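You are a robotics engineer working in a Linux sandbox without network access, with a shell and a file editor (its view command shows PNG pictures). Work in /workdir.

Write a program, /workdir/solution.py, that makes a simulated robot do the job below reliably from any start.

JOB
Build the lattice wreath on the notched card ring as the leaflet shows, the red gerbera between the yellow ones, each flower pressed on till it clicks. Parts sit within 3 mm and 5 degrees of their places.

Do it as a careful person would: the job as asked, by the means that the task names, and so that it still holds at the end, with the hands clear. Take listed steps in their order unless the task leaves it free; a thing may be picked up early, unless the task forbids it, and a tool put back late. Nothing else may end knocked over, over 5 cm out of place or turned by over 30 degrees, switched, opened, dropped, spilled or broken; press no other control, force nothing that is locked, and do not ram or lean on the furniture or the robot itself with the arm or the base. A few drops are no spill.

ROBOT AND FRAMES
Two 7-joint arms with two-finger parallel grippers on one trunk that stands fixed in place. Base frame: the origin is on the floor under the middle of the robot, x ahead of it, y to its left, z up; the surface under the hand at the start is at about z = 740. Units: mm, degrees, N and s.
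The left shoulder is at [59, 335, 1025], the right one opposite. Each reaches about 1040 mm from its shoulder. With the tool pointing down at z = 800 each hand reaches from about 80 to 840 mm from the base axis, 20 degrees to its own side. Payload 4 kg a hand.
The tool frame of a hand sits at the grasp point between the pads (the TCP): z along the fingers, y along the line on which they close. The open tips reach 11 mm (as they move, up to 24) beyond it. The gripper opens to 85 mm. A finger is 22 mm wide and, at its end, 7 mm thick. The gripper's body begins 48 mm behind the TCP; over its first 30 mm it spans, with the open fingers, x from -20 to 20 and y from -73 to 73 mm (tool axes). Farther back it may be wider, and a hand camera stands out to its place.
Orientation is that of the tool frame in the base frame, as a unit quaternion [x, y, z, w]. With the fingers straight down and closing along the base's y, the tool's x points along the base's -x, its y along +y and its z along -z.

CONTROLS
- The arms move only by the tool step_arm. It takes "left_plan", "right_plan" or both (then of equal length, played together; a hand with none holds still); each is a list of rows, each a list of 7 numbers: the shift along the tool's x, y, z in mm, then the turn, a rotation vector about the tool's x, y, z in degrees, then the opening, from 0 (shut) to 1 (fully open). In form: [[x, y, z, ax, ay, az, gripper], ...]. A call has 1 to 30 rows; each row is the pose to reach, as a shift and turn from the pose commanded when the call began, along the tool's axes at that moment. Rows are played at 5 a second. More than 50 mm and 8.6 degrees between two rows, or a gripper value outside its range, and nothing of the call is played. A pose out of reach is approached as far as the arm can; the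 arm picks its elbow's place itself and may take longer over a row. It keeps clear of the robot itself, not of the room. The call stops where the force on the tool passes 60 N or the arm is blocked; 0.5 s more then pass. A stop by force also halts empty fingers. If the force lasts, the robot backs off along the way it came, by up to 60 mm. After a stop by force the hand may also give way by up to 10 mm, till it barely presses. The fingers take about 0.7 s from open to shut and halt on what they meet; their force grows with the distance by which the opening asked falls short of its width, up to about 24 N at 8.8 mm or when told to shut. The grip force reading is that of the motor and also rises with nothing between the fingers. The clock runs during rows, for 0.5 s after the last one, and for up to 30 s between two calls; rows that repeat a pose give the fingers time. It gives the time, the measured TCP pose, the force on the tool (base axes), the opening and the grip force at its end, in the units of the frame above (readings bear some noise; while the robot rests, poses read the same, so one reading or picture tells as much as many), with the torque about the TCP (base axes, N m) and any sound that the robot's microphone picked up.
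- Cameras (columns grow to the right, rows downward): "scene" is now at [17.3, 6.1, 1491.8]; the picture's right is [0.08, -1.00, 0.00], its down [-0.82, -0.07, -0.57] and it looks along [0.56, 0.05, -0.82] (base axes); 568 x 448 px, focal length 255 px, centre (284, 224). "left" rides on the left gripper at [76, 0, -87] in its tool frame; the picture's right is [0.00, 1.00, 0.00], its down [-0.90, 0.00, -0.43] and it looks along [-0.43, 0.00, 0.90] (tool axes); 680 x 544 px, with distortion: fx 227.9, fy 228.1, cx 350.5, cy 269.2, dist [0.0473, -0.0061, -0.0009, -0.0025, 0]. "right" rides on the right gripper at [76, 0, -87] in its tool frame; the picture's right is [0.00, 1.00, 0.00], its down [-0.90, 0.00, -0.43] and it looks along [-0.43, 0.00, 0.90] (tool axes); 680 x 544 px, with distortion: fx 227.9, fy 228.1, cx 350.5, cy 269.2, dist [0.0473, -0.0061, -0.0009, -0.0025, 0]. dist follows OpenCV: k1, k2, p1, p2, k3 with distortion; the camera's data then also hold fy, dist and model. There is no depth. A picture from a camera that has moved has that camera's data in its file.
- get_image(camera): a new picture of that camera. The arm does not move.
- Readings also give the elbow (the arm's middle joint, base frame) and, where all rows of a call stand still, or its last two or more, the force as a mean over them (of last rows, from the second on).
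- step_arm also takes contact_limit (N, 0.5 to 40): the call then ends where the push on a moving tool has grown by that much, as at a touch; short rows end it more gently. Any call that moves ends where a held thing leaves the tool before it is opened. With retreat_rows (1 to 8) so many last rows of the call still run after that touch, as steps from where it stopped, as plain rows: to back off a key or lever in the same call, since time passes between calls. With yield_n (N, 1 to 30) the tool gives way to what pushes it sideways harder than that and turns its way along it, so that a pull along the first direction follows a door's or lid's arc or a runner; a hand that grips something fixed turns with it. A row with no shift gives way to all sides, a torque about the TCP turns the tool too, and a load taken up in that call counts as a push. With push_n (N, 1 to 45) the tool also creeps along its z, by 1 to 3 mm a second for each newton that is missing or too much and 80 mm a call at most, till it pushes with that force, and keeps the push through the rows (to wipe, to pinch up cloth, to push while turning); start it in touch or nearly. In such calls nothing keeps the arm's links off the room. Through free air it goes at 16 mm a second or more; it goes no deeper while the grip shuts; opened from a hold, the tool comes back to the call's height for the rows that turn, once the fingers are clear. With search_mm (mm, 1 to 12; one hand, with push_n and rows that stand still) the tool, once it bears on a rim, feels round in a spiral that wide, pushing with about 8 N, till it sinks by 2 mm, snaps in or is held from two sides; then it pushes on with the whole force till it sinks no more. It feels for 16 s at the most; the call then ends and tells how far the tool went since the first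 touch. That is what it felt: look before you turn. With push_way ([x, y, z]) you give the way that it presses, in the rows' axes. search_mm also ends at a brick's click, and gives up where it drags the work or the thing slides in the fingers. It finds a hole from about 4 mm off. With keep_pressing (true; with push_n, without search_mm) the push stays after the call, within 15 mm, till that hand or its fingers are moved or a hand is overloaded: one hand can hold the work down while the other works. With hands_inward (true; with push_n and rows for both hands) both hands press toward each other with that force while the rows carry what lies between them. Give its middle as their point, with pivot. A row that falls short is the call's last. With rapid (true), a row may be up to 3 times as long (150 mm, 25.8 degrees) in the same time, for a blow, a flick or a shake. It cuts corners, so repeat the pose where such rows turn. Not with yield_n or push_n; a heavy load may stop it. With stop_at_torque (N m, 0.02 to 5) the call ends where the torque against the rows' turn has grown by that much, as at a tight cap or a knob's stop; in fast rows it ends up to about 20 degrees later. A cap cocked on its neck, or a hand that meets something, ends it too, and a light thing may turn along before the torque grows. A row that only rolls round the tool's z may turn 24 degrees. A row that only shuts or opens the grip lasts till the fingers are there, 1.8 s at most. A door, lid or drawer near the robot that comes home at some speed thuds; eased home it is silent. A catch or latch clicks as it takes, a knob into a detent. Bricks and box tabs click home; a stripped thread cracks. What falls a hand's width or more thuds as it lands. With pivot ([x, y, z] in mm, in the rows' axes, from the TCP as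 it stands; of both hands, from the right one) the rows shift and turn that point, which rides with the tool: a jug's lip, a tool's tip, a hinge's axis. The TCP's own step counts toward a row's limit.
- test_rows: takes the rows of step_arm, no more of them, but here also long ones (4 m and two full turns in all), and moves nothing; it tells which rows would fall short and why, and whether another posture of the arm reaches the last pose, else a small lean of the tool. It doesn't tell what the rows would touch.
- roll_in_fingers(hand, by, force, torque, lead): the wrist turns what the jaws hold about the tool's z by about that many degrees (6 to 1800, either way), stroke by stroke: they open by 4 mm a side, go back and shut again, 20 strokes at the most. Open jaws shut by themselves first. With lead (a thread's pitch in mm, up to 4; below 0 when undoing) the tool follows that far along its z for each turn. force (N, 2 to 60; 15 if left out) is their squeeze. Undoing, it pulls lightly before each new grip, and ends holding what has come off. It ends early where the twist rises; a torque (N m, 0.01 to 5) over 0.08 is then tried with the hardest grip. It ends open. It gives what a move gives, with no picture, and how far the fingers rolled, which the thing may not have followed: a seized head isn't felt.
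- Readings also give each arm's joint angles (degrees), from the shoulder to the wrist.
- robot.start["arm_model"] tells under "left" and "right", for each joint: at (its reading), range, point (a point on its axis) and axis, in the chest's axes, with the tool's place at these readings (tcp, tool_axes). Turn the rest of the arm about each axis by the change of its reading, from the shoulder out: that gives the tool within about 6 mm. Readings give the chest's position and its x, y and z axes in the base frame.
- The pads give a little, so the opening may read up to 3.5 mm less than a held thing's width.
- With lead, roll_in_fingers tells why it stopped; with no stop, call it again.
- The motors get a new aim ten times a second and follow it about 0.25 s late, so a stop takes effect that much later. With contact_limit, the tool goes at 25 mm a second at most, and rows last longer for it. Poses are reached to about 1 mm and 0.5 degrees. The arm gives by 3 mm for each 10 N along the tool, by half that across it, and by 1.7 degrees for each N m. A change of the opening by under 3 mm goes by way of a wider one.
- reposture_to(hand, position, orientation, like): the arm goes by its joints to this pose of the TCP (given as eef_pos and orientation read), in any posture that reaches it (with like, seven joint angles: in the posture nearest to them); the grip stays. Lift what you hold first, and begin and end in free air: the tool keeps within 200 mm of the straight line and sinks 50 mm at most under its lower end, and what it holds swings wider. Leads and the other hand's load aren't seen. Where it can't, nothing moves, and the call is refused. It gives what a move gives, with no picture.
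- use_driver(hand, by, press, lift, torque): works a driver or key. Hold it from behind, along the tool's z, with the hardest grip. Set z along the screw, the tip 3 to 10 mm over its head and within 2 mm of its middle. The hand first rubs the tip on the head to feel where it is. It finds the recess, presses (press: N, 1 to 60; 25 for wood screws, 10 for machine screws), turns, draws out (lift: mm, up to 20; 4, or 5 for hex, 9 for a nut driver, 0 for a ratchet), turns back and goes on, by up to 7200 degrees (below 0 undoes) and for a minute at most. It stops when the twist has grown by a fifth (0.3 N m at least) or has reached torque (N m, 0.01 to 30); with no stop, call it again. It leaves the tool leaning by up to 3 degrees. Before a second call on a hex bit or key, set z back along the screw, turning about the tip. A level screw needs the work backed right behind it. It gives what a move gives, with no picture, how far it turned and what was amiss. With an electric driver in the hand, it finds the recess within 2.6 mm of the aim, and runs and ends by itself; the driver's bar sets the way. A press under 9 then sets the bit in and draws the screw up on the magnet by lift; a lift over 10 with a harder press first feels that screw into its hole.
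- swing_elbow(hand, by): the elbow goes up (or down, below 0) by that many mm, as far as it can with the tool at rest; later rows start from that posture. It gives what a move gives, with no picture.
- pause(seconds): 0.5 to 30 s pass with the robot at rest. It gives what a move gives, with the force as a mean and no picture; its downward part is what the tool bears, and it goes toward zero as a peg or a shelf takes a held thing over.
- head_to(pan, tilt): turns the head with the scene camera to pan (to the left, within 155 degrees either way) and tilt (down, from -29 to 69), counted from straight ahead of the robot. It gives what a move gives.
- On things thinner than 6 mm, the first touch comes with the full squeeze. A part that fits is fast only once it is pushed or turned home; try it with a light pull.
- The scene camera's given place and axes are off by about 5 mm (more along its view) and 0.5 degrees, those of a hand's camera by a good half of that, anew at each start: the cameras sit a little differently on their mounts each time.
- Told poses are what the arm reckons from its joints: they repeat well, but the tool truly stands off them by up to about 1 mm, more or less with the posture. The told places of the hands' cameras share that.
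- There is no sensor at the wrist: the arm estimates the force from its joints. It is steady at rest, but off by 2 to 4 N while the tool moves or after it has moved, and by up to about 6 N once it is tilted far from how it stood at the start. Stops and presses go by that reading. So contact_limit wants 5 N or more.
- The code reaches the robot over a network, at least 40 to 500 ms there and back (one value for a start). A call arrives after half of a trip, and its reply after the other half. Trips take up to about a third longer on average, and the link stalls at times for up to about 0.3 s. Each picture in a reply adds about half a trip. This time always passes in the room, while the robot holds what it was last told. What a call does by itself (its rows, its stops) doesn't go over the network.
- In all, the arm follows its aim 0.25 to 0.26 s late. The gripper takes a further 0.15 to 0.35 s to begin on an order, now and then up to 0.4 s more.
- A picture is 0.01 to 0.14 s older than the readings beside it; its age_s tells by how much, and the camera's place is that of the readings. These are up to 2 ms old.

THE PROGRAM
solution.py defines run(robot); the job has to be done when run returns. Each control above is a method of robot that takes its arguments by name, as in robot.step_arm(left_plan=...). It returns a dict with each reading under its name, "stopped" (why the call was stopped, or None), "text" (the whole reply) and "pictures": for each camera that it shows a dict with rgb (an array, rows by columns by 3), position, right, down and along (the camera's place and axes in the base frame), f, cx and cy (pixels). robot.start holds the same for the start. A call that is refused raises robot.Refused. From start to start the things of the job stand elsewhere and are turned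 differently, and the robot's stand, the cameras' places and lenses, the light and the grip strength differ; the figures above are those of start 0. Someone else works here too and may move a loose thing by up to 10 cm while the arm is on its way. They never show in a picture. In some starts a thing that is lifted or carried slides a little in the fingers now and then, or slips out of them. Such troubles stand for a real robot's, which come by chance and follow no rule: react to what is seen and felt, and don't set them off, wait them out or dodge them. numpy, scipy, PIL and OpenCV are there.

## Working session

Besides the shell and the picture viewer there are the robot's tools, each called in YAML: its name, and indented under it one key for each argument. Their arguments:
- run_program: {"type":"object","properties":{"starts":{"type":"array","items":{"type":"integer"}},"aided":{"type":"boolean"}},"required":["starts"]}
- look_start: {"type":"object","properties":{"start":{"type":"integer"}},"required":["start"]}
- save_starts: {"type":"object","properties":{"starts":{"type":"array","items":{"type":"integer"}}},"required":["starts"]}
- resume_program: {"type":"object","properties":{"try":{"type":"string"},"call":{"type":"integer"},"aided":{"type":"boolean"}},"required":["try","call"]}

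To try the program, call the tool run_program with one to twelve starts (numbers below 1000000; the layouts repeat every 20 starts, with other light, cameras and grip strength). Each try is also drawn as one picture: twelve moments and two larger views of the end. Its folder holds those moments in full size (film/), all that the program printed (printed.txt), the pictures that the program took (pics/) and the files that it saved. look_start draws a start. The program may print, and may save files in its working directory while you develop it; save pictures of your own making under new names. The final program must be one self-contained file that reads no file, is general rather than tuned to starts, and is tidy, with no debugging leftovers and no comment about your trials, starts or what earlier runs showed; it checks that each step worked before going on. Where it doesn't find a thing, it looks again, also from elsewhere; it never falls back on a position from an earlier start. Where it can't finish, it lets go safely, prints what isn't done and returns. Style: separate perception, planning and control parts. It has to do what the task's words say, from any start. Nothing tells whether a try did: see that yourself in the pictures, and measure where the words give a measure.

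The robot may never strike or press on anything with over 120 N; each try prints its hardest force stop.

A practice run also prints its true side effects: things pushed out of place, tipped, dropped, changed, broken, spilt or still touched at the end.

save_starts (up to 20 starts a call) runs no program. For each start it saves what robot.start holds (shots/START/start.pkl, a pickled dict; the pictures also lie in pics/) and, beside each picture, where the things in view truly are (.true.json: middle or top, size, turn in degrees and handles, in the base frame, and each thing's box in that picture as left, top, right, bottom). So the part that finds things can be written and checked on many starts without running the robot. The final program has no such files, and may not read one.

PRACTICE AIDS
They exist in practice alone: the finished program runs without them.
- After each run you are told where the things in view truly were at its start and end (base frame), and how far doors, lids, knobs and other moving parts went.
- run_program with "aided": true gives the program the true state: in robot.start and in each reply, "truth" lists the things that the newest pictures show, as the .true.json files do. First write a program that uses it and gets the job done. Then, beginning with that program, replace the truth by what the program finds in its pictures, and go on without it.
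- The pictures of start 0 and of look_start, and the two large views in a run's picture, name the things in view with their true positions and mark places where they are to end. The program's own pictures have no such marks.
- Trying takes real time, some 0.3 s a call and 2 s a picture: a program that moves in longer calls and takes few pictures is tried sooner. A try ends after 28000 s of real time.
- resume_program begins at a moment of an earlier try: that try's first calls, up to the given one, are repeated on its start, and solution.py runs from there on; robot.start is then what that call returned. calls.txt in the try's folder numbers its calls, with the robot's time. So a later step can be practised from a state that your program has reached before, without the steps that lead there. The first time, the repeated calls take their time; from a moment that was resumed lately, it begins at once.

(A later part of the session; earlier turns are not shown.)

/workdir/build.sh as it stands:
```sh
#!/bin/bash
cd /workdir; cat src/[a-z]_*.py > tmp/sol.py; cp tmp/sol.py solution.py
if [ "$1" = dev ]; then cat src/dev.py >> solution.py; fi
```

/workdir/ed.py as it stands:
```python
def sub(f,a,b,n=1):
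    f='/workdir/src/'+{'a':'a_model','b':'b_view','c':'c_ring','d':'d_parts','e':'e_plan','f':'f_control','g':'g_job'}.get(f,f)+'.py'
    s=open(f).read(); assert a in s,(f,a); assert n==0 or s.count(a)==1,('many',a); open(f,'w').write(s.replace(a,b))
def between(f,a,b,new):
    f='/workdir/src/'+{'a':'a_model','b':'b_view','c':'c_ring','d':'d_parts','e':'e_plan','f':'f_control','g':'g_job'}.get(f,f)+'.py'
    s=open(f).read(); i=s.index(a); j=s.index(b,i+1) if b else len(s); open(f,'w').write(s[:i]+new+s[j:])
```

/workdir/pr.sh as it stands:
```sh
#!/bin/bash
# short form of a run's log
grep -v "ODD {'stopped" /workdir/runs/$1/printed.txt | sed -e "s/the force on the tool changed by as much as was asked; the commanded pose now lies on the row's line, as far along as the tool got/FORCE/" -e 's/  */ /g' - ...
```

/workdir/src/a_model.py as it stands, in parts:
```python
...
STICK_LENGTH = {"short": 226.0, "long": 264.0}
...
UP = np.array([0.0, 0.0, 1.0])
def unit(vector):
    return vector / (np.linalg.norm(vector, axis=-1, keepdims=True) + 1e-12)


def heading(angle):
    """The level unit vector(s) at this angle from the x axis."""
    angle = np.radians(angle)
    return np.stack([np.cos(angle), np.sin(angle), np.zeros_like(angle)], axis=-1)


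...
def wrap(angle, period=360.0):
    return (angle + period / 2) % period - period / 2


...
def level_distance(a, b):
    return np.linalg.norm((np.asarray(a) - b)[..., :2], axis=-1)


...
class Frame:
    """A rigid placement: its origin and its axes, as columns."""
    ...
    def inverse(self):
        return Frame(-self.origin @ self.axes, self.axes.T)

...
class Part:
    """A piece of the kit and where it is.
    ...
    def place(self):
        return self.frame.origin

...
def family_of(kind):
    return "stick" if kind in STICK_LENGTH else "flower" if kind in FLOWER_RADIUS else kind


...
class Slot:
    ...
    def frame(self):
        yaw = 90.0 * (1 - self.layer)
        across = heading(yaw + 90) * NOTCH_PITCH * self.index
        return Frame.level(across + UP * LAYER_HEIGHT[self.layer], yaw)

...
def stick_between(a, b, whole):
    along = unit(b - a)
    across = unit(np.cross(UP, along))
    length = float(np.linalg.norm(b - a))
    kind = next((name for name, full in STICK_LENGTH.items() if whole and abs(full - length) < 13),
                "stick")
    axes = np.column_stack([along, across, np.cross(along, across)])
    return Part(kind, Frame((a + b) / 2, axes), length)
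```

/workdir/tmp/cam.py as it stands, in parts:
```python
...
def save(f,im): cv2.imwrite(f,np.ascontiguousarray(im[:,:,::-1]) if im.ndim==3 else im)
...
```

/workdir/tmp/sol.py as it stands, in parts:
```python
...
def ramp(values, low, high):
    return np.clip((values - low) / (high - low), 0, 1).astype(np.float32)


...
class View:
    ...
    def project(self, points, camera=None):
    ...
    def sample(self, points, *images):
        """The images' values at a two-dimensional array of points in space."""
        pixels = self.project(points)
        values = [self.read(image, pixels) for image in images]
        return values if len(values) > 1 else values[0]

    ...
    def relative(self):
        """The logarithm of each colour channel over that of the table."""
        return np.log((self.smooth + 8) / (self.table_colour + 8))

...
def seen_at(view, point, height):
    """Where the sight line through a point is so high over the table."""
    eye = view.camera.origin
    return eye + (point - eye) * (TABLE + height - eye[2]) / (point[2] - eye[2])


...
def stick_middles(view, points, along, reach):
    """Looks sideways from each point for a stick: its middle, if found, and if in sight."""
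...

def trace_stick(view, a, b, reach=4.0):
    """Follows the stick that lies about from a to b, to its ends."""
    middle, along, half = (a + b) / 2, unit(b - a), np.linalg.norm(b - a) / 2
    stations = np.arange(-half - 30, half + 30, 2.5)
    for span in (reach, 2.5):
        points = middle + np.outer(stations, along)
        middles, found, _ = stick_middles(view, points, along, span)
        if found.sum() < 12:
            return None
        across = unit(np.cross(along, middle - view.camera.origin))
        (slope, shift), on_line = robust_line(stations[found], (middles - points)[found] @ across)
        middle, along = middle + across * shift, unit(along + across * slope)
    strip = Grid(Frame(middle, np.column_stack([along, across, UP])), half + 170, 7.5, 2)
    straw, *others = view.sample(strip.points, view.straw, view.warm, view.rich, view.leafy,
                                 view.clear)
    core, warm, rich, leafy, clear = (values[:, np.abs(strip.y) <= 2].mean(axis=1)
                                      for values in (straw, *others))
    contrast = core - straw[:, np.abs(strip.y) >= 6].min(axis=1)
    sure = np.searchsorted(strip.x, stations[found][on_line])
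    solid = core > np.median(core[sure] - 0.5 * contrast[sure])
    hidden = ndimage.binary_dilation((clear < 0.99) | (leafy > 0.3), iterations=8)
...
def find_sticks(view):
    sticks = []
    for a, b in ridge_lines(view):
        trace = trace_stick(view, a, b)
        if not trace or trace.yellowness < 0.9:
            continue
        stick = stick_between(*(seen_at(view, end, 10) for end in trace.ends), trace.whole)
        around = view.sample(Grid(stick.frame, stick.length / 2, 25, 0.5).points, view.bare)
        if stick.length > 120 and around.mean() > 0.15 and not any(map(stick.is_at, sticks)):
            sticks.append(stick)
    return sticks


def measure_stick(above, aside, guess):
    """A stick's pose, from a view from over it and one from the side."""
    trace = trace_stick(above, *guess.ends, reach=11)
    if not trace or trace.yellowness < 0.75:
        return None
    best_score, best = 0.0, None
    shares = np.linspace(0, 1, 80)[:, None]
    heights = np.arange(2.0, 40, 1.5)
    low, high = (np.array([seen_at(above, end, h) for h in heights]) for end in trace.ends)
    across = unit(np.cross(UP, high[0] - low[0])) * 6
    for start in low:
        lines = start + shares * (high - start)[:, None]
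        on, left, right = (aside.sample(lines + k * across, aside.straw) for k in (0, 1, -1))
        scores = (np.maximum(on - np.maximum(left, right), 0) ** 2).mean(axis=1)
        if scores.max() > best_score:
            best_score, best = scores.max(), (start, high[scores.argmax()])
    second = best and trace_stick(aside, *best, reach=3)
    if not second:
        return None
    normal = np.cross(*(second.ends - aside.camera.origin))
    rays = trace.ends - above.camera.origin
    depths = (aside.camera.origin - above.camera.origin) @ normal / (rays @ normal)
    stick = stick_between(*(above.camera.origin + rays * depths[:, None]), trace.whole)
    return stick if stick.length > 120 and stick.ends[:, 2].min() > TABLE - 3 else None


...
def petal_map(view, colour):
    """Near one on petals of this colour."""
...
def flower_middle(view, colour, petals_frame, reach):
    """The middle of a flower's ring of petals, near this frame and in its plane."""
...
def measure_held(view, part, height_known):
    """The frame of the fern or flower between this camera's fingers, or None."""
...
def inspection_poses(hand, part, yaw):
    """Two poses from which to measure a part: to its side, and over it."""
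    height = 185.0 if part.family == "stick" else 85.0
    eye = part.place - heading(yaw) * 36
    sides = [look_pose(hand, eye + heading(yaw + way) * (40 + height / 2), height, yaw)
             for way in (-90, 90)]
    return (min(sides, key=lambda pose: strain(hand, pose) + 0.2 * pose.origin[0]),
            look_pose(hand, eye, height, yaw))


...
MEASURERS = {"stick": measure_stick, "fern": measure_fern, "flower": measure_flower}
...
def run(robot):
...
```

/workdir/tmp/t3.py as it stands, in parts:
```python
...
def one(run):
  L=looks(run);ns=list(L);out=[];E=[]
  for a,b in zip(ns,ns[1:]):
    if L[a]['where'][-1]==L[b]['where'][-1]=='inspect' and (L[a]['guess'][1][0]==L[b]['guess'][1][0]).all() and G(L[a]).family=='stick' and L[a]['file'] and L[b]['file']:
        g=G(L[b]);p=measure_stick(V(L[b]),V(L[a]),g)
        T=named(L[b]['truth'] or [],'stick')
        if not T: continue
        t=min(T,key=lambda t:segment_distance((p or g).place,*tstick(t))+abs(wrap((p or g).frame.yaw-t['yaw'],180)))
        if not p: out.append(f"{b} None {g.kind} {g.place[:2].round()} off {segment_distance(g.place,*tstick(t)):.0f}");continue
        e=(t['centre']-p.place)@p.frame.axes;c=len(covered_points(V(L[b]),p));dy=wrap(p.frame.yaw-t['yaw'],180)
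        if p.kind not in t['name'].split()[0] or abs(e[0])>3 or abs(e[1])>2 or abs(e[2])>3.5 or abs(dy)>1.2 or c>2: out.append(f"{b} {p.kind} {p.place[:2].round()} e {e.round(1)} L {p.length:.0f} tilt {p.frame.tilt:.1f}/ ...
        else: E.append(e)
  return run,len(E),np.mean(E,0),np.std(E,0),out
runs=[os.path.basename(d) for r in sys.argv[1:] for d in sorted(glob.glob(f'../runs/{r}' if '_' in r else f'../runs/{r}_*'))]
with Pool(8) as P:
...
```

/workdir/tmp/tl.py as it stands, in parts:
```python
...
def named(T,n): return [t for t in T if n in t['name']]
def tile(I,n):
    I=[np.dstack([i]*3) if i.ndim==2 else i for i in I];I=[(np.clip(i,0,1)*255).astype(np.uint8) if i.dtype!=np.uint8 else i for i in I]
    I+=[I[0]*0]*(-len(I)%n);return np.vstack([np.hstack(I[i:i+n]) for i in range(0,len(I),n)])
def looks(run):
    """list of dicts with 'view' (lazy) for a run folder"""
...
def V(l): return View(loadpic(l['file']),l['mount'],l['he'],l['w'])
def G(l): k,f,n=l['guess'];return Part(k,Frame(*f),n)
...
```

View /workdir/tmp/o.png

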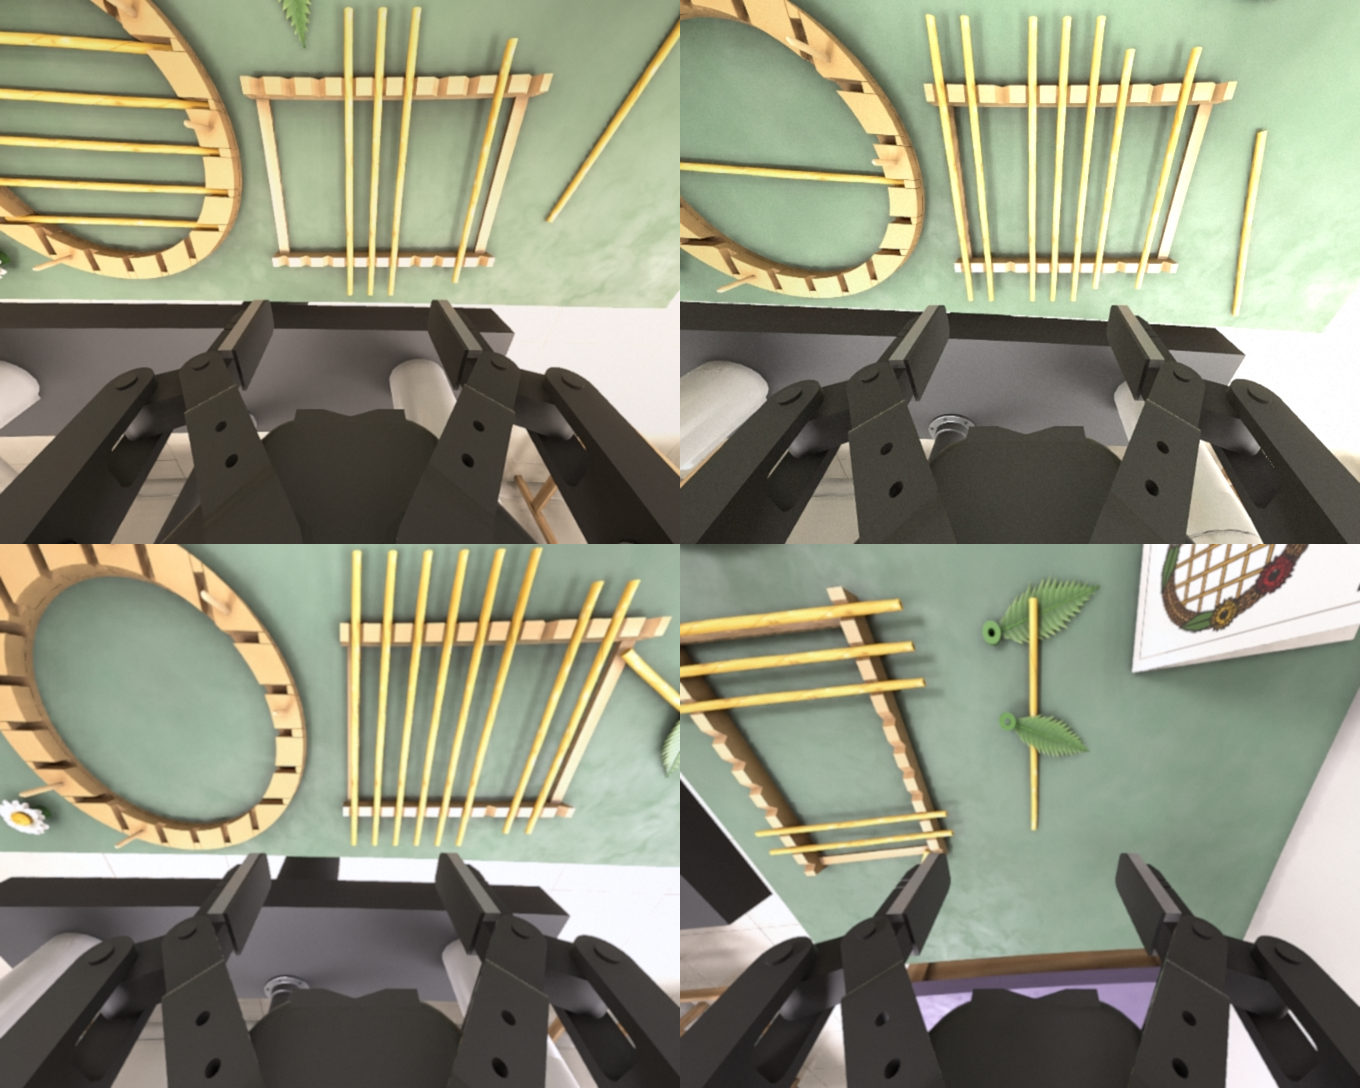

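```bash
cd /workdir && python3 - <<'E'
import sys; sys.path.insert(0,'/workdir')
from ed import *
sub('d','''def trace_stick(view, a, b, reach=4.0):''','''def apparent_widths(view, middles, across):
    """How wide a stick looks at these points; a bar of the rack behind it adds to that."""
    straw = view.sample(middles[:, None] + across * np.arange(-8, 8.1, 0.5)[:, None], view.straw)
    return 0.5 * ramp(straw / np.maximum(straw.max(axis=1, keepdims=True), 0.1), 0.3, 0.6).sum(axis=1)


def trace_stick(view, a, b, reach=4.0):''')
sub('d','''        middles, found, _ = stick_middles(view, points, along, span)
        if found.sum() < 12:
            return None
        across = unit(np.cross(along, middle - view.camera.origin))
''','''        middles, found, _ = stick_middles(view, points, along, span)
        if found.sum() < 12:
            return None
        across = unit(np.cross(along, middle - view.camera.origin))
        widths = apparent_widths(view, middles, across)
        found &= widths < np.sort(widths[found])[11] + 1.2
''')
sub('d','''    if not trace or trace.yellowness < 0.75:
        return None
    best_score''','''    if not trace:
        return None
    best_score''')
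sub('d','''        if not trace or trace.yellowness < 0.9:
            continue
        stick = stick_between(*(seen_at(view, end, 10) for end in trace.ends), trace.whole)
''','''        if not trace:
            continue
        stick = stick_between(*(seen_at(view, end, 10) for end in trace.ends), trace.whole)
        if stick.kind == "stick" and trace.yellowness < 0.8:
            continue
''')
sub('a','''    kind = next((name for name, full in STICK_LENGTH.items() if whole and abs(full - length) < 13),
                "stick")''','''    kind = next((name for name, full in STICK_LENGTH.items()
                 if abs(full - length) < 13 and (whole or name == "long")), "stick")''')
sub('e','''    height = 185.0 if part.family == "stick" else 85.0
    eye = part.place - heading(yaw) * 36
''','''    height, back = (185.0, 60) if part.family == "stick" else (85.0, 36)
    eye = part.place - heading(yaw) * back
''')
E
./build.sh dev; cd tmp; export OMP_NUM_THREADS=1; N=12 python3 t3.py 010 009
```

```text
010_start0 good 13 [-0.63  0.35 -0.2 ] [0.28 0.59 0.69] bad 1
    92 short [ 636. -183.] e [-0.5 -0.4 -2. ] L 225 tilt 0.2/0 cov 27
010_start12 good 10 [ 0.29  0.04 -1.37] [0.38 0.23 0.21] bad 0
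010_start14 good 23 [ 0.1   0.85 -1.51] [0.43 0.44 0.61] bad 1
    112 short [ 637. -140.] e [-0.9 -0.4 -0.8] L 226 tilt 0.0/0 cov 26
010_start2 good 10 [-0.26  0.96 -1.4 ] [0.3  0.4  0.33] bad 0
010_start3 good 10 [ 0.39 -0.04 -1.81] [0.58 0.54 0.58] bad 1
    172 short [ 705. -378.] e [-0.3 -0.5 -1.3] L 227 tilt 0.2/0 cov 16
010_start5 good 41 [ 1.06  0.17 -1.02] [0.38 0.4  0.54] bad 2
    93 long [ 438. -175.] e [ 3.2  0.3 -0.6] L 260 tilt 0.1/0 cov 0
    258 None long [ 438. -173.] off 1
010_start8 good 21 [ 0.2   0.15 -1.98] [0.73 0.4  0.37] bad 14
    102 short [ 657. -226.] e [-0.2 -0.1 -1.1] L 226 tilt 1.1/1 cov 29
    130 short [ 657. -225.] e [ 0.5  0.5 -1.1] L 226 tilt 1.1/1 cov 29
    273 short [ 657. -225.] e [-0.6 -0.5 -1.8] L 225 tilt 1.0/1 cov 29
    285 short [ 657. -226.] e [ 0.4  0.2 -0.6] L 226 tilt 1.0/1 cov 29
    297 short [ 657. -226.] e [-0.3 -0.3 -0.7] L 226 tilt 1.1/1 cov 29
    309 short [ 449. -452.] e [-1.9 -0.9 -1.1] L 229 tilt 1.3/1 cov 35
    332 short [ 657. -226.] e [ 0.4  0.1 -1.2] L 225 tilt 1.1/1 cov 29
    360 short [ 657. -226.] e [ 0.3  0.3 -0.7] L 226 tilt 1.1/1 cov 29
    372 short [ 657. -225.] e [ 0.5  0.4 -1.4] L 225 tilt 1.1/1 cov 29
    384 short [ 657. -225.] e [ 0.6  0.2 -0.6] L 226 tilt 1.0/1 cov 30
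    396 short [ 657. -226.] e [ 0.4  0.4 -0.8] L 225 tilt 1.0/1 cov 29
    428 short [ 657. -226.] e [-0.2 -0.3 -0.7] L 226 tilt 1.2/1 cov 29
010_start9 good 11 [-0.25 -0.31 -0.34] [0.39 0.31 0.67] bad 0
009_start0 good 9 [-0.64  0.23 -0.51] [0.48 0.42 0.64] bad 2
    87 short [ 635. -183.] e [-0.4 -0.4 -0.9] L 227 tilt 0.1/0 cov 27
    105 short [ 635. -183.] e [ 0.3 -0.1 -3.6] L 224 tilt 0.1/0 cov 0
009_start19 good 10 [-0.9   0.01 -0.53] [0.43 0.59 0.32] bad 2
    105 stick [ 397. -451.] e [12.4  0.6 -0.5] L 200 tilt 0.1/0 cov 0
    173 stick [ 402. -477.] e [ 5.2  0.4 -0.7] L 213 tilt 0.1/0 cov 0
```

```bash
cd /workdir/tmp; cat > t4.py <<'E'
# fern / flower inspections; crops of the bad ones.  usage: t4.py family runs...
from tl import *
from multiprocessing import Pool
fam=sys.argv[1]
def crop(v,p,n,r=55):
    x,y=v.project(p).astype(int);im=cv2.getRectSubPix(v.rgb,(2*r,2*r),(float(x),float(y)));im=cv2.resize(im,(250,250),interpolation=cv2.INTER_CUBIC);cv2.putText(im,str(n),(2,14),0,.5,(255,0,0),1);return im
def collar(t): return np.array(t['centre'])-heading(float(t['yaw']))*46.5
def one(run):
  L=looks(run);ns=list(L);out=[];E=[];I=[];last=[]
  for a,b in zip(ns,ns[1:]):
    if L[a]['where'][-1]==L[b]['where'][-1]=='inspect' and (L[a]['guess'][1][0]==L[b]['guess'][1][0]).all() and G(L[a]).family==fam and L[a]['file'] and L[b]['file']:
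        g=G(L[b]);A,S=V(L[b]),V(L[a]);p=MEASURERS[fam](A,S,g);bad=None
        if fam=='fern':
            T=named(L[b]['truth'] or [],'fern');t=T and min(T,key=lambda t:level_distance(collar(t),(p or g).place))
            if not p: bad=f"{b} None {g.place[:2].round()} {g.frame.yaw:.0f} true {t and (collar(t)-g.place)[:2].round()} {t and (t['yaw'],t['tilt'])}"
            elif t:
                e=(t['centre']-p.frame([46.5,0,4.5]))@p.frame.axes;dy=wrap(p.frame.yaw-t['yaw'])
                if np.abs(e[:2]).max()>2 or abs(e[2])>3 or abs(dy)>2: bad=f"{b} e {e} {dy:.1f}"
                else: E.append([*e,dy])
        elif not p: bad=f"{b} None {g.kind} {g.place[:2].round()}"
        else: E.append([p.place[2]-740])
        if bad:
            out.append(bad)
            if not any(level_distance(q,g.place)<8 for q in last): last.append(g.place);I+=[crop(v,g.place+UP*12,run[9:]+':'+str(n),55 if fam=='fern' else 80) for v,n in((S,a),(A,b))]
  return run,len(E),E and np.mean(E,0),E and np.std(E,0),out,I
runs=[os.path.basename(d) for r in sys.argv[2:] for d in sorted(glob.glob(f'../runs/{r}' if '_' in r else f'../runs/{r}_*'))];J=[]
with Pool(2) as P:
  for r,n,m,s,out,I in P.map(one,runs):
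    print(r,'good',n,m,s,'bad',len(out));[print('   ',o) for o in out[:int(os.environ.get('N',5))]];J+=I
if J: save('o.png',tile(J[:32],8))
E
export OMP_NUM_THREADS=1; python3 t4.py fern 010
```

```text
010_start0 good 5 [ 0.92 -0.03 -0.84 -0.  ] [0.66 0.74 0.78 0.22] bad 1
    273 None [601. 195.] -90 true [ -0. -96.] (90.0, 0)
010_start12 good 9 [-0.29 -0.02 -0.51 -0.06] [0.59 0.57 0.81 0.35] bad 1
    272 None [731. -21.] 96 true [-9. 88.] (-82.0, 0)
010_start14 good 7 [ 0.13 -0.06 -1.55  0.29] [0.73 0.85 0.43 0.39] bad 2
    420 None [375. 288.] -162 true [-51. -29.] (17.0, 0)
    429 None [492. 205.] -90 true [ 20. -80.] (92.0, 0)
010_start2 good 12 [-0.89 -0.69 -0.09 -0.5 ] [0.51 0.7  1.22 0.37] bad 7
    376 e [-0.07 -2.16 -1.72] 0.2
    394 None [515. 265.] -162 true [-78. -52.] (16.0, 0)
    400 None [627. 157.] -84 true [ -4. -80.] (93.0, 0)
    406 None [517. 237.] -162 true [-80. -24.] (16.0, 0)
    460 None [514. 265.] -162 true [-76. -51.] (16.0, 0)
010_start3 good 5 [ 0.07 -0.18 -0.82  0.2 ] [0.29 0.54 0.81 0.56] bad 0
010_start5 good 0 [] [] bad 0
010_start8 good 1 [-0.09  0.2  -1.44  1.25] [0. 0. 0. 0.] bad 13
    108 None [ 631. -205.] -24 true [1. 2.] (-25.0, 10)
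    136 None [ 630. -205.] -24 true [2. 2.] (-25.0, 10)
    279 None [ 631. -205.] -24 true [1. 2.] (-25.0, 10)
    291 None [ 630. -204.] -24 true [2. 1.] (-25.0, 10)
    303 None [ 630. -204.] -24 true [2. 1.] (-25.0, 10)
010_start9 good 5 [-0.12 -0.21 -1.72  0.25] [0.78 0.49 0.02 0.16] bad 1
    301 None [480. 111.] -84 true [ 28. -83.] (98.0, 0)
```

View /workdir/tmp/o.png

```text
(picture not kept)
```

```bash
cd /workdir/tmp; export OMP_NUM_THREADS=1; N=16 python3 t4.py flower 010; ../pr.sh 010_start14 | grep -E "white" | cut -c1-150;  ../pr.sh 010_start12 | grep -E "seen .* (white|yellow|red)" | cut -c1-80
```

```text
010_start0 good 5 [0.] [0.] bad 0
010_start12 good 5 [0.] [0.] bad 13
    370 None yellow [ 341. -544.]
    376 None yellow [ 630. -655.]
    388 None yellow [ 343. -607.]
    398 None yellow [ 344. -606.]
    408 None yellow [ 342. -543.]
    473 None white [351. -61.]
    481 None white [ 353. -115.]
    509 None white [ 542. -644.]
    515 None white [ 473. -665.]
    521 None white [ 363. -217.]
    527 None white [ 590. -642.]
    533 None white [ 503. -664.]
    539 None white [ 353. -473.]
010_start14 good 7 [0.] [0.] bad 9
    502 None white [ 385. -549.]
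    508 None white [ 444. -549.]
    514 None white [ 359. -565.]
    520 None white [ 314. -566.]
    560 None white [721. -81.]
    566 None white [714. -21.]
    588 None white [749.  21.]
    612 None white [200. 283.]
    621 None white [201. 318.]
010_start2 good 0 [] [] bad 0
010_start3 good 5 [0.] [0.] bad 0
010_start5 good 0 [] [] bad 0
010_start8 good 0 [] [] bad 0
010_start9 good 5 [0.] [0.] bad 0
Trouble with a white flower: it isn't where it was seen
Trouble with a white flower: it isn't where it was seen
Trouble with a white flower: it isn't where it was seen
Trouble with a white flower: it isn't where it was seen
 #527 seen left white [587.94 193.7 740. ] yaw 0.0 tilt 0.0 L 0.0 
 #532 picked white in hand [-1.55 -0. 30.09] w 43.2 off aim [-0.34 0. -0.24] yaw -90.2 tilt 0.1 tw 105 q7 60.0 
 #535 lower white in hand [-1.36 -0.22 30.26] w 43.2 off aim [ 0.18 -0.33 0.38] yaw -91.8 tilt 0.2 tw 106 q7 54.5 
 #536 release white in hand [-1.36 -0.22 30.26] w 43.2 off aim [0. 0. 0.] yaw -91.8 tilt 0.3 tw 106 q7 51.8 
#538 t=858.8 done a white flower; ring [387.64 138.5 ] 1.68 true-est [-1.64 -1.5 0. ] yaw -89.0 tilt 0
 #544 seen right white [272.27 312.45 740. ] yaw 0.0 tilt 0.0 L 0.0 
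Trouble with a white flower: it doesn't show between the fingers
 #549 lower white in hand [ 0.19 -0. 30.68] w 43.2 off aim [ 0.33 -0.04 0.27] yaw 150.1 tilt 0.0 tw 102 q7 71.2 
 #550 release white in hand [ 0.19 -0. 30.68] w 43.2 off aim [-0.07 0.25 0.27] yaw 150.1 tilt 0.0 tw 102 q7 70.9 
Trouble with a white flower: it isn't where it was seen
Trouble with a white flower: it isn't where it was seen
 #572 seen right white [272.23 312.95 740. ] yaw 0.0 tilt 0.0 L 0.0 
Trouble with a white flower: it doesn't show between the fingers
 #577 lower white in hand [ 0.02 -0. 30.38] w 43.2 off aim [ 0.39 -0.09 0.65] yaw 149.9 tilt 0.1 tw 102 q7 75.8 
 #578 release white in hand [ 0.02 -0. 30.38] w 43.2 off aim [ 0.17 0.55 -0.13] yaw 149.9 tilt 0.0 tw 102 q7 75.6 
Trouble with a white flower: it isn't where it was seen
 #596 seen right white [272.17 313.25 740. ] yaw 0.0 tilt 0.0 L 0.0 
Trouble with a white flower: it doesn't show between the fingers
 #601 lower white in hand [ 0.24 -0. 30.19] w 43.2 off aim [-0.05 0.13 -0.04] yaw 150.2 tilt 0.1 tw 102 q7 75.5 
 #602 release white in hand [ 0.24 -0. 30.19] w 43.2 off aim [-0.07 0.45 -0.13] yaw 150.2 tilt 0.1 tw 102 q7 75.3 
Trouble with a white flower: it isn't where it was seen
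Trouble with a white flower: it isn't where it was seen
Stopped, as a white flower failed 8 times. Not in place: 1 flowers.
 #425 seen left yellow [567.94 316.47 740. ] yaw 0.0 tilt 0.0 L 0.0 
 #440 seen left red [613.6 397.61 740. ] yaw 0.0 tilt 0.0 L 0.0 
 #457 seen left yellow [772.56 309.69 740. ] yaw 0.0 tilt 0.0 L 0.0 
 #489 seen left white [655.9 253.92 740. ] yaw 0.0 tilt 0.0 L 0.0 
 #546 seen left white [421.02 212.86 740. ] yaw 0.0 tilt 0.0 L 0.0 
```

View /workdir/tmp/o.png

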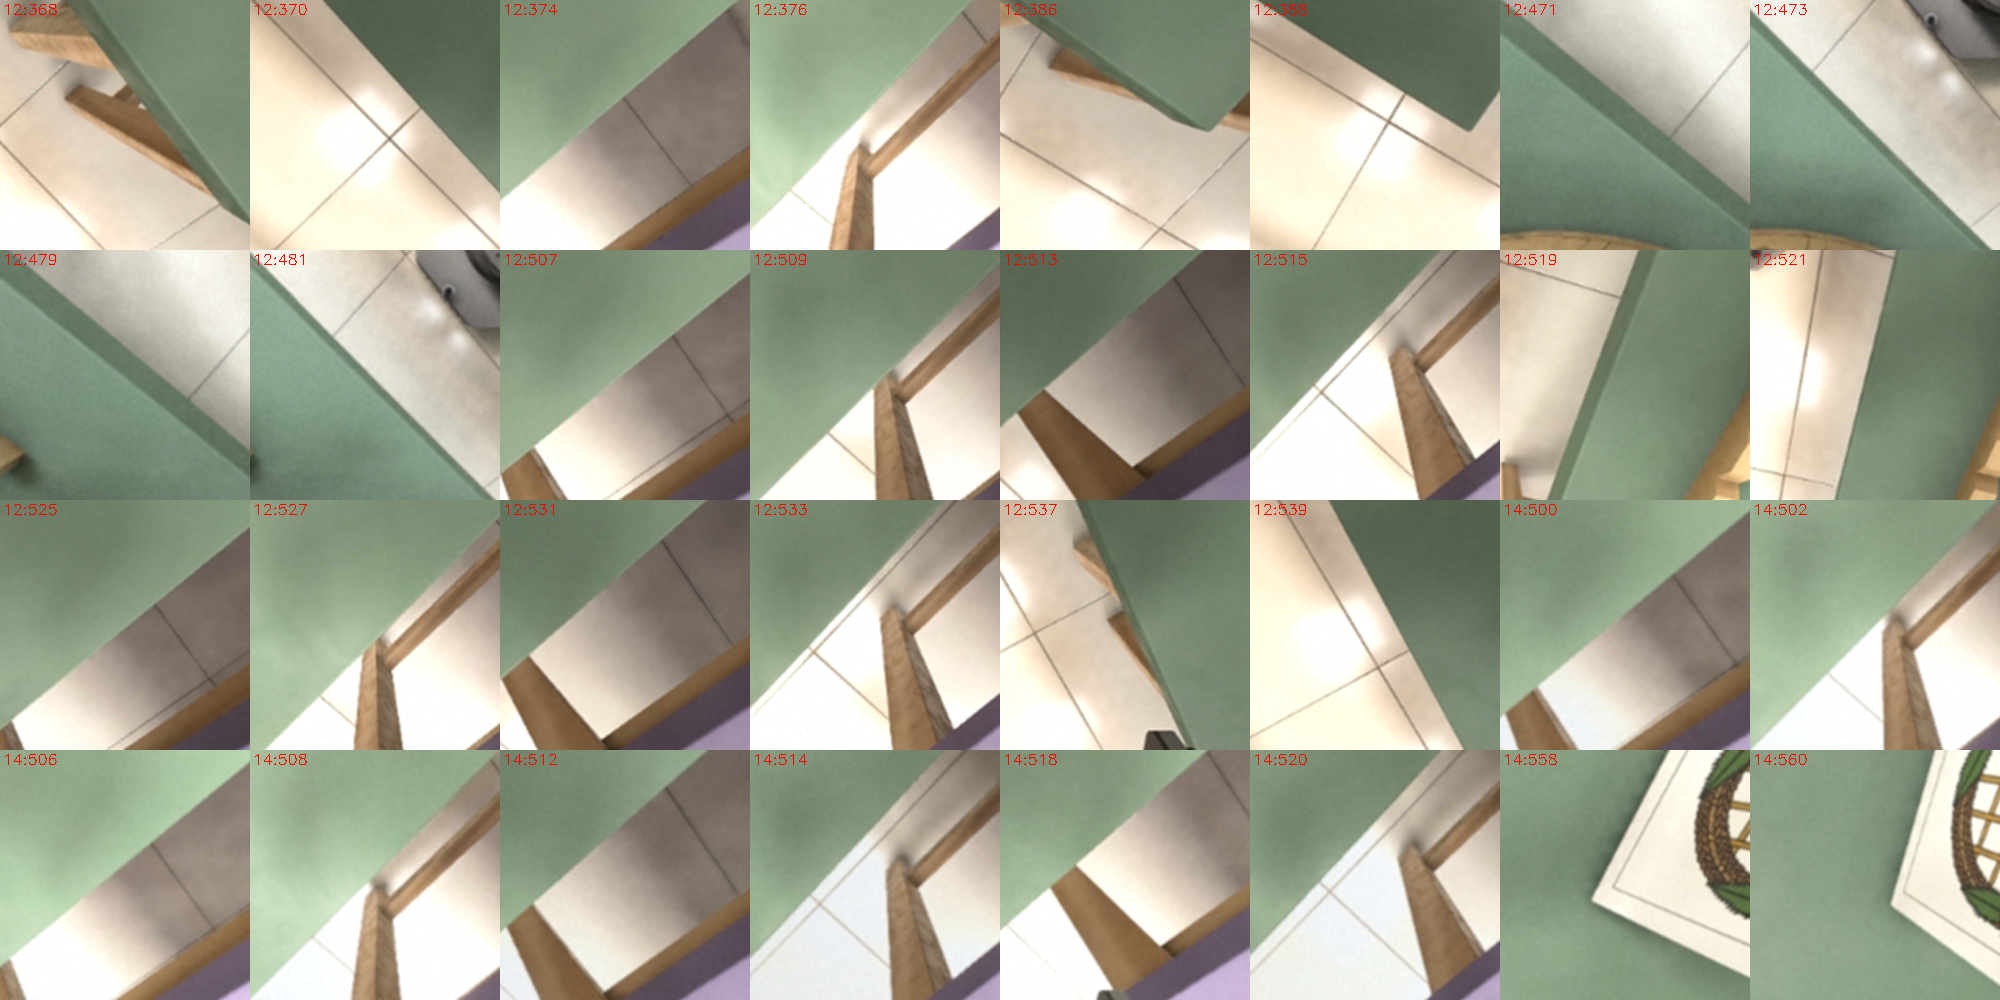

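```bash
cd /workdir/tmp; python3 - <<'E'
from tl import *
I=[]
for run in ['010_start14','010_start0','010_start3','010_start9','010_start12']:
  L=looks(run);c=0
  for n,l in L.items():
    if l['held'] and l['held'][0]=='white' and c<(4 if '14' in run else 2) and n not in (529,531) :
        c+=1;v=V(l);p=v.tool@Frame(*l['held'][1]);x,y=v.project(p(UP*18)).astype(int)
        cr=lambda im:cv2.resize(im[y-60:y+60,x-70:x+70],None,fx=2,fy=2)
        top=Frame(p(UP*18),p.axes);m,s=flower_middle(v,'white',top,12)
        pts=top(heading(np.arange(0,360,10.))[None]*15);r,w,b=v.sample(pts,v.rich,v.warm,v.relative[...,2].copy())
        print(run,n,l['hand'],round(s,2),v.tool.inverse()(m),v.table_colour,np.percentile(r,[20,80]),np.percentile(w,[20,80]),np.percentile(b,[20,80]))
        I+=[cr(v.rgb),cr(petal_map(v,'white'))]
save('o.png',tile(I,6))
E
```

```text
010_start14 534 left 0.67 [-1.27 -0.23 12.09] [136.02 152.32 123.27] [-0.14 -0.09] [0.13 0.17] [0.28 0.51]
010_start14 548 right 0.15 [-0.8  -0.28 12.68] [155.2  181.86 149.38] [-0.09 -0.07] [0.19 0.2 ] [-0.19  0.05]
010_start14 576 right 0.14 [-0.56 -0.65 12.38] [153.51 180.08 147.78] [-0.1  -0.08] [0.19 0.2 ] [-0.16  0.04]
010_start14 600 right 0.13 [-0.35 -1.09 12.18] [158.36 185.71 152.49] [-0.09 -0.08] [0.19 0.2 ] [-0.2   0.04]
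010_start0 404 right 0.37 [-0.77 -1.14 11.78] [138.19 152.28 121.59] [-0.09 -0.08] [0.18 0.19] [-0.01  0.27]
010_start0 407 right 0.58 [-2.11  0.44 11.78] [146.72 161.6  128.83] [-0.15 -0.08] [0.13 0.19] [0.13 0.5 ]
010_start3 371 right 0.31 [-0.02 -0.47 12.18] [160.27 183.8  150.03] [-0.1  -0.08] [0.19 0.2 ] [-0.02  0.24]
010_start3 374 right 0.44 [-1.43  0.67 12.19] [201.08 228.51 187.47] [-0.19 -0.08] [0.12 0.19] [0.04 0.3 ]
010_start9 374 left 0.62 [-2.05  0.12 11.99] [121.29 134.89 103.  ] [-0.12 -0.09] [0.16 0.18] [0.28 0.57]
010_start9 377 left 0.68 [-1.46  0.44 11.99] [115.43 124.45  96.04] [-0.1  -0.09] [0.13 0.14] [0.4  0.61]
010_start12 493 left 0.61 [-1.85  0.18 12.48] [130.31 155.55 133.45] [-0.11 -0.09] [0.17 0.18] [0.27 0.51]
010_start12 496 left 0.76 [-2.13  0.33 12.48] [100.43 117.47  98.61] [-0.12 -0.11] [0.15 0.16] [0.45 0.63]
```

View /workdir/tmp/o.png

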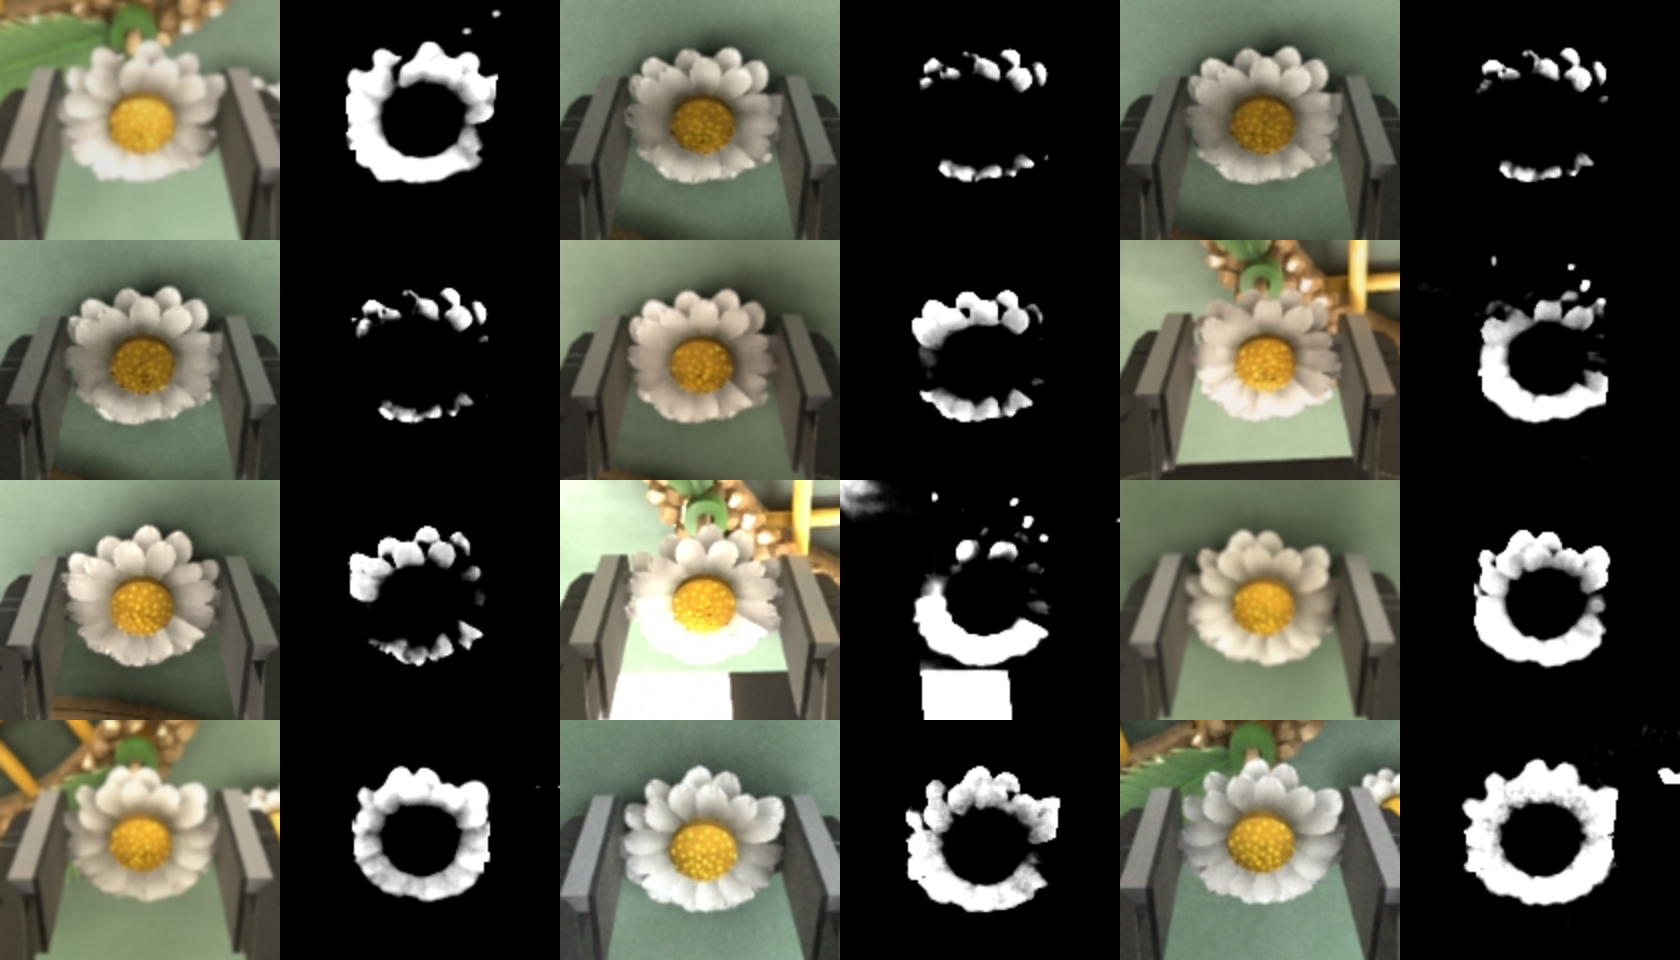

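```bash
cd /workdir/tmp; cat > t10.py <<'E'
# in-hand measurements of flowers / ferns
from tl import *
fam=sys.argv[1];I=[]
for run in [os.path.basename(d) for r in sys.argv[2:] for d in sorted(glob.glob(f'../runs/{r}' if '_' in r else f'../runs/{r}_*'))]:
  L=looks(run);o=[]
  for n,l in L.items():
    if l['held'] and family_of(l['held'][0])==fam and l['file']:
        k=l['held'][0];v=V(l);p=v.tool@Frame(*l['held'][1]);f=measure_held(v,Part(k,p),True)
        first=l['where'][-1]=='pick_up'
        o.append(('\n   '+k[:3]+f' {n} ' if first else '')+(str((v.tool.inverse()@f).origin[:2].round(1)) if f else 'None'))
        if not f or os.environ.get('ALL')==k:
            x,y=v.project(p(UP*9));im=cv2.resize(cv2.getRectSubPix(v.rgb,(160,240),(x,y-50)),None,fx=1.5,fy=1.5);cv2.putText(im,run[9:]+':'+str(n),(2,14),0,.5,(255,0,0),1);I.append(im)
  print(run,' '.join(o).replace('\n   ',' | '))
if I: save('o.png',tile(I[:16],8))
E
export OMP_NUM_THREADS=1; python3 t10.py flower 010; python3 t10.py fern 010
```

```text
010_start0  | yel 358 [-0.8  0.1] [-1.6  0.4]  | red 373 [-0.9 -0.1] [-1.1  0. ]  | yel 388 [-0.9  0. ] [-1.4  0. ]  | whi 404 [-0.8 -1.1] [-2.1  0.4]  | whi 420 [-0.6  0.7] [-1.3  0.3]
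010_start12  | yel 429 [-0.6 -0.3] [-1.5  0.1]  | red 444 [-1.2 -0. ] [-1.2  0.3]  | yel 461 [-1.1 -0.3] [-1.2 -0.3]  | whi 493 [-1.9  0.2] [-2.1  0.3] [-1.6  0.2]  | whi 550 [-2.   0.7] [-2.   0.2]
010_start14  | yel 460 [-1.7 -0.1] [-2.9  0.1]  | red 475 [-1.4 -0.4] [-1.7 -0. ]  | yel 490 [-1.9 -0.3] [-2.7 -0.6]  | whi 531 [-1.6 -0. ] [-1.2 -0.2]  | whi 548 None  | whi 576 None  | whi 600 None
010_start2 
010_start3  | yel 325 [ 0.  -0.2] [-0.4 -0. ]  | red 340 [-0.2 -0.1] [-0.3  0.1]  | yel 355 [-0.4 -0.3] [-0.4 -0.5]  | whi 371 [-0.  -0.5] [-1.4  0.7]  | whi 388 [-0.1 -0.1] [-0.3  0. ]
010_start5 
010_start8 
010_start9  | yel 329 [ 0.3 -0.3] [-0.5  0.2]  | red 344 [-0.8  0. ] [-0.8  0.1]  | yel 359 [-0.3 -0.1] [-0.5 -0.5]  | whi 374 [-2.   0.1] [-1.4  0.4]  | whi 391 [-1.4 -1.4] [-2.5  0.1]
010_start0  | fer 284 [-0.1 -0.2] [-0.6  0.1]  | fer 302 [-1.6  0. ] [-1.2  0.1]  | fer 320 [0.1 0.2] [ 0.4 -0. ]  | fer 340 [ 0.8 -0.1] [ 0.4 -0.1]
010_start12  | fer 247 [-0.2 -0.1]  | fer 259 [0.2 0.2] [ 0.1 -0.2]  | fer 283 [-1.3  0. ] [-1.2  0.1]  | fer 301 [0.5 0.1] [0.4 0.1]  | fer 342 [ 0.3 -0. ]  | fer 356 [-0.3  0. ] [-0.4 -0. ]
010_start14  | fer 122 [-0.6 -0.2]  | fer 338 [-1.   0.2] [-0.9 -0.2]  | fer 360 [-0.5  0. ] [-0.6 -0. ]  | fer 381 [-0.7  0.1] [-0.5  0.2]  | fer 442 [0. 0.] [-0.3 -0.1]
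010_start2  | fer 259 [1.3 0. ] [1.1 0.1]  | fer 277 [11.5 -3.5] [ 2.6 -0.5] [ 8.4 -4. ] [ 9. -4.] [ 7.5 -4.1]  | fer 313 [ 2.5 -0. ] [ 2.2 -0.1]  | fer 338 None  | fer 358 None  | fer 380 [-0.4 -0.2] [-0.4 -0.2]  | fer 423 None  | fer 443 None
010_start3  | fer 182 [-0.6  0.2]  | fer 253 [ 0.3 -0. ] [0.2 0. ]  | fer 270 [-0.2  0. ] [ 0.1 -0. ]  | fer 291 [-0.7 -0.1] [-0.8 -0. ]  | fer 308 [-0.5 -0.1] [-0.6 -0.1]
010_start5 
010_start8  | fer 321 [-1.   0.6]
010_start9  | fer 241 [ 0.  -0.1] [ 0.2 -0.1]  | fer 258 [-0.1 -0.3] [-0.5  0. ]  | fer 288 [-0.7  0.1] [-0.9  0.1]  | fer 311 [0.3 0. ] [-0.6 -0.1]
```

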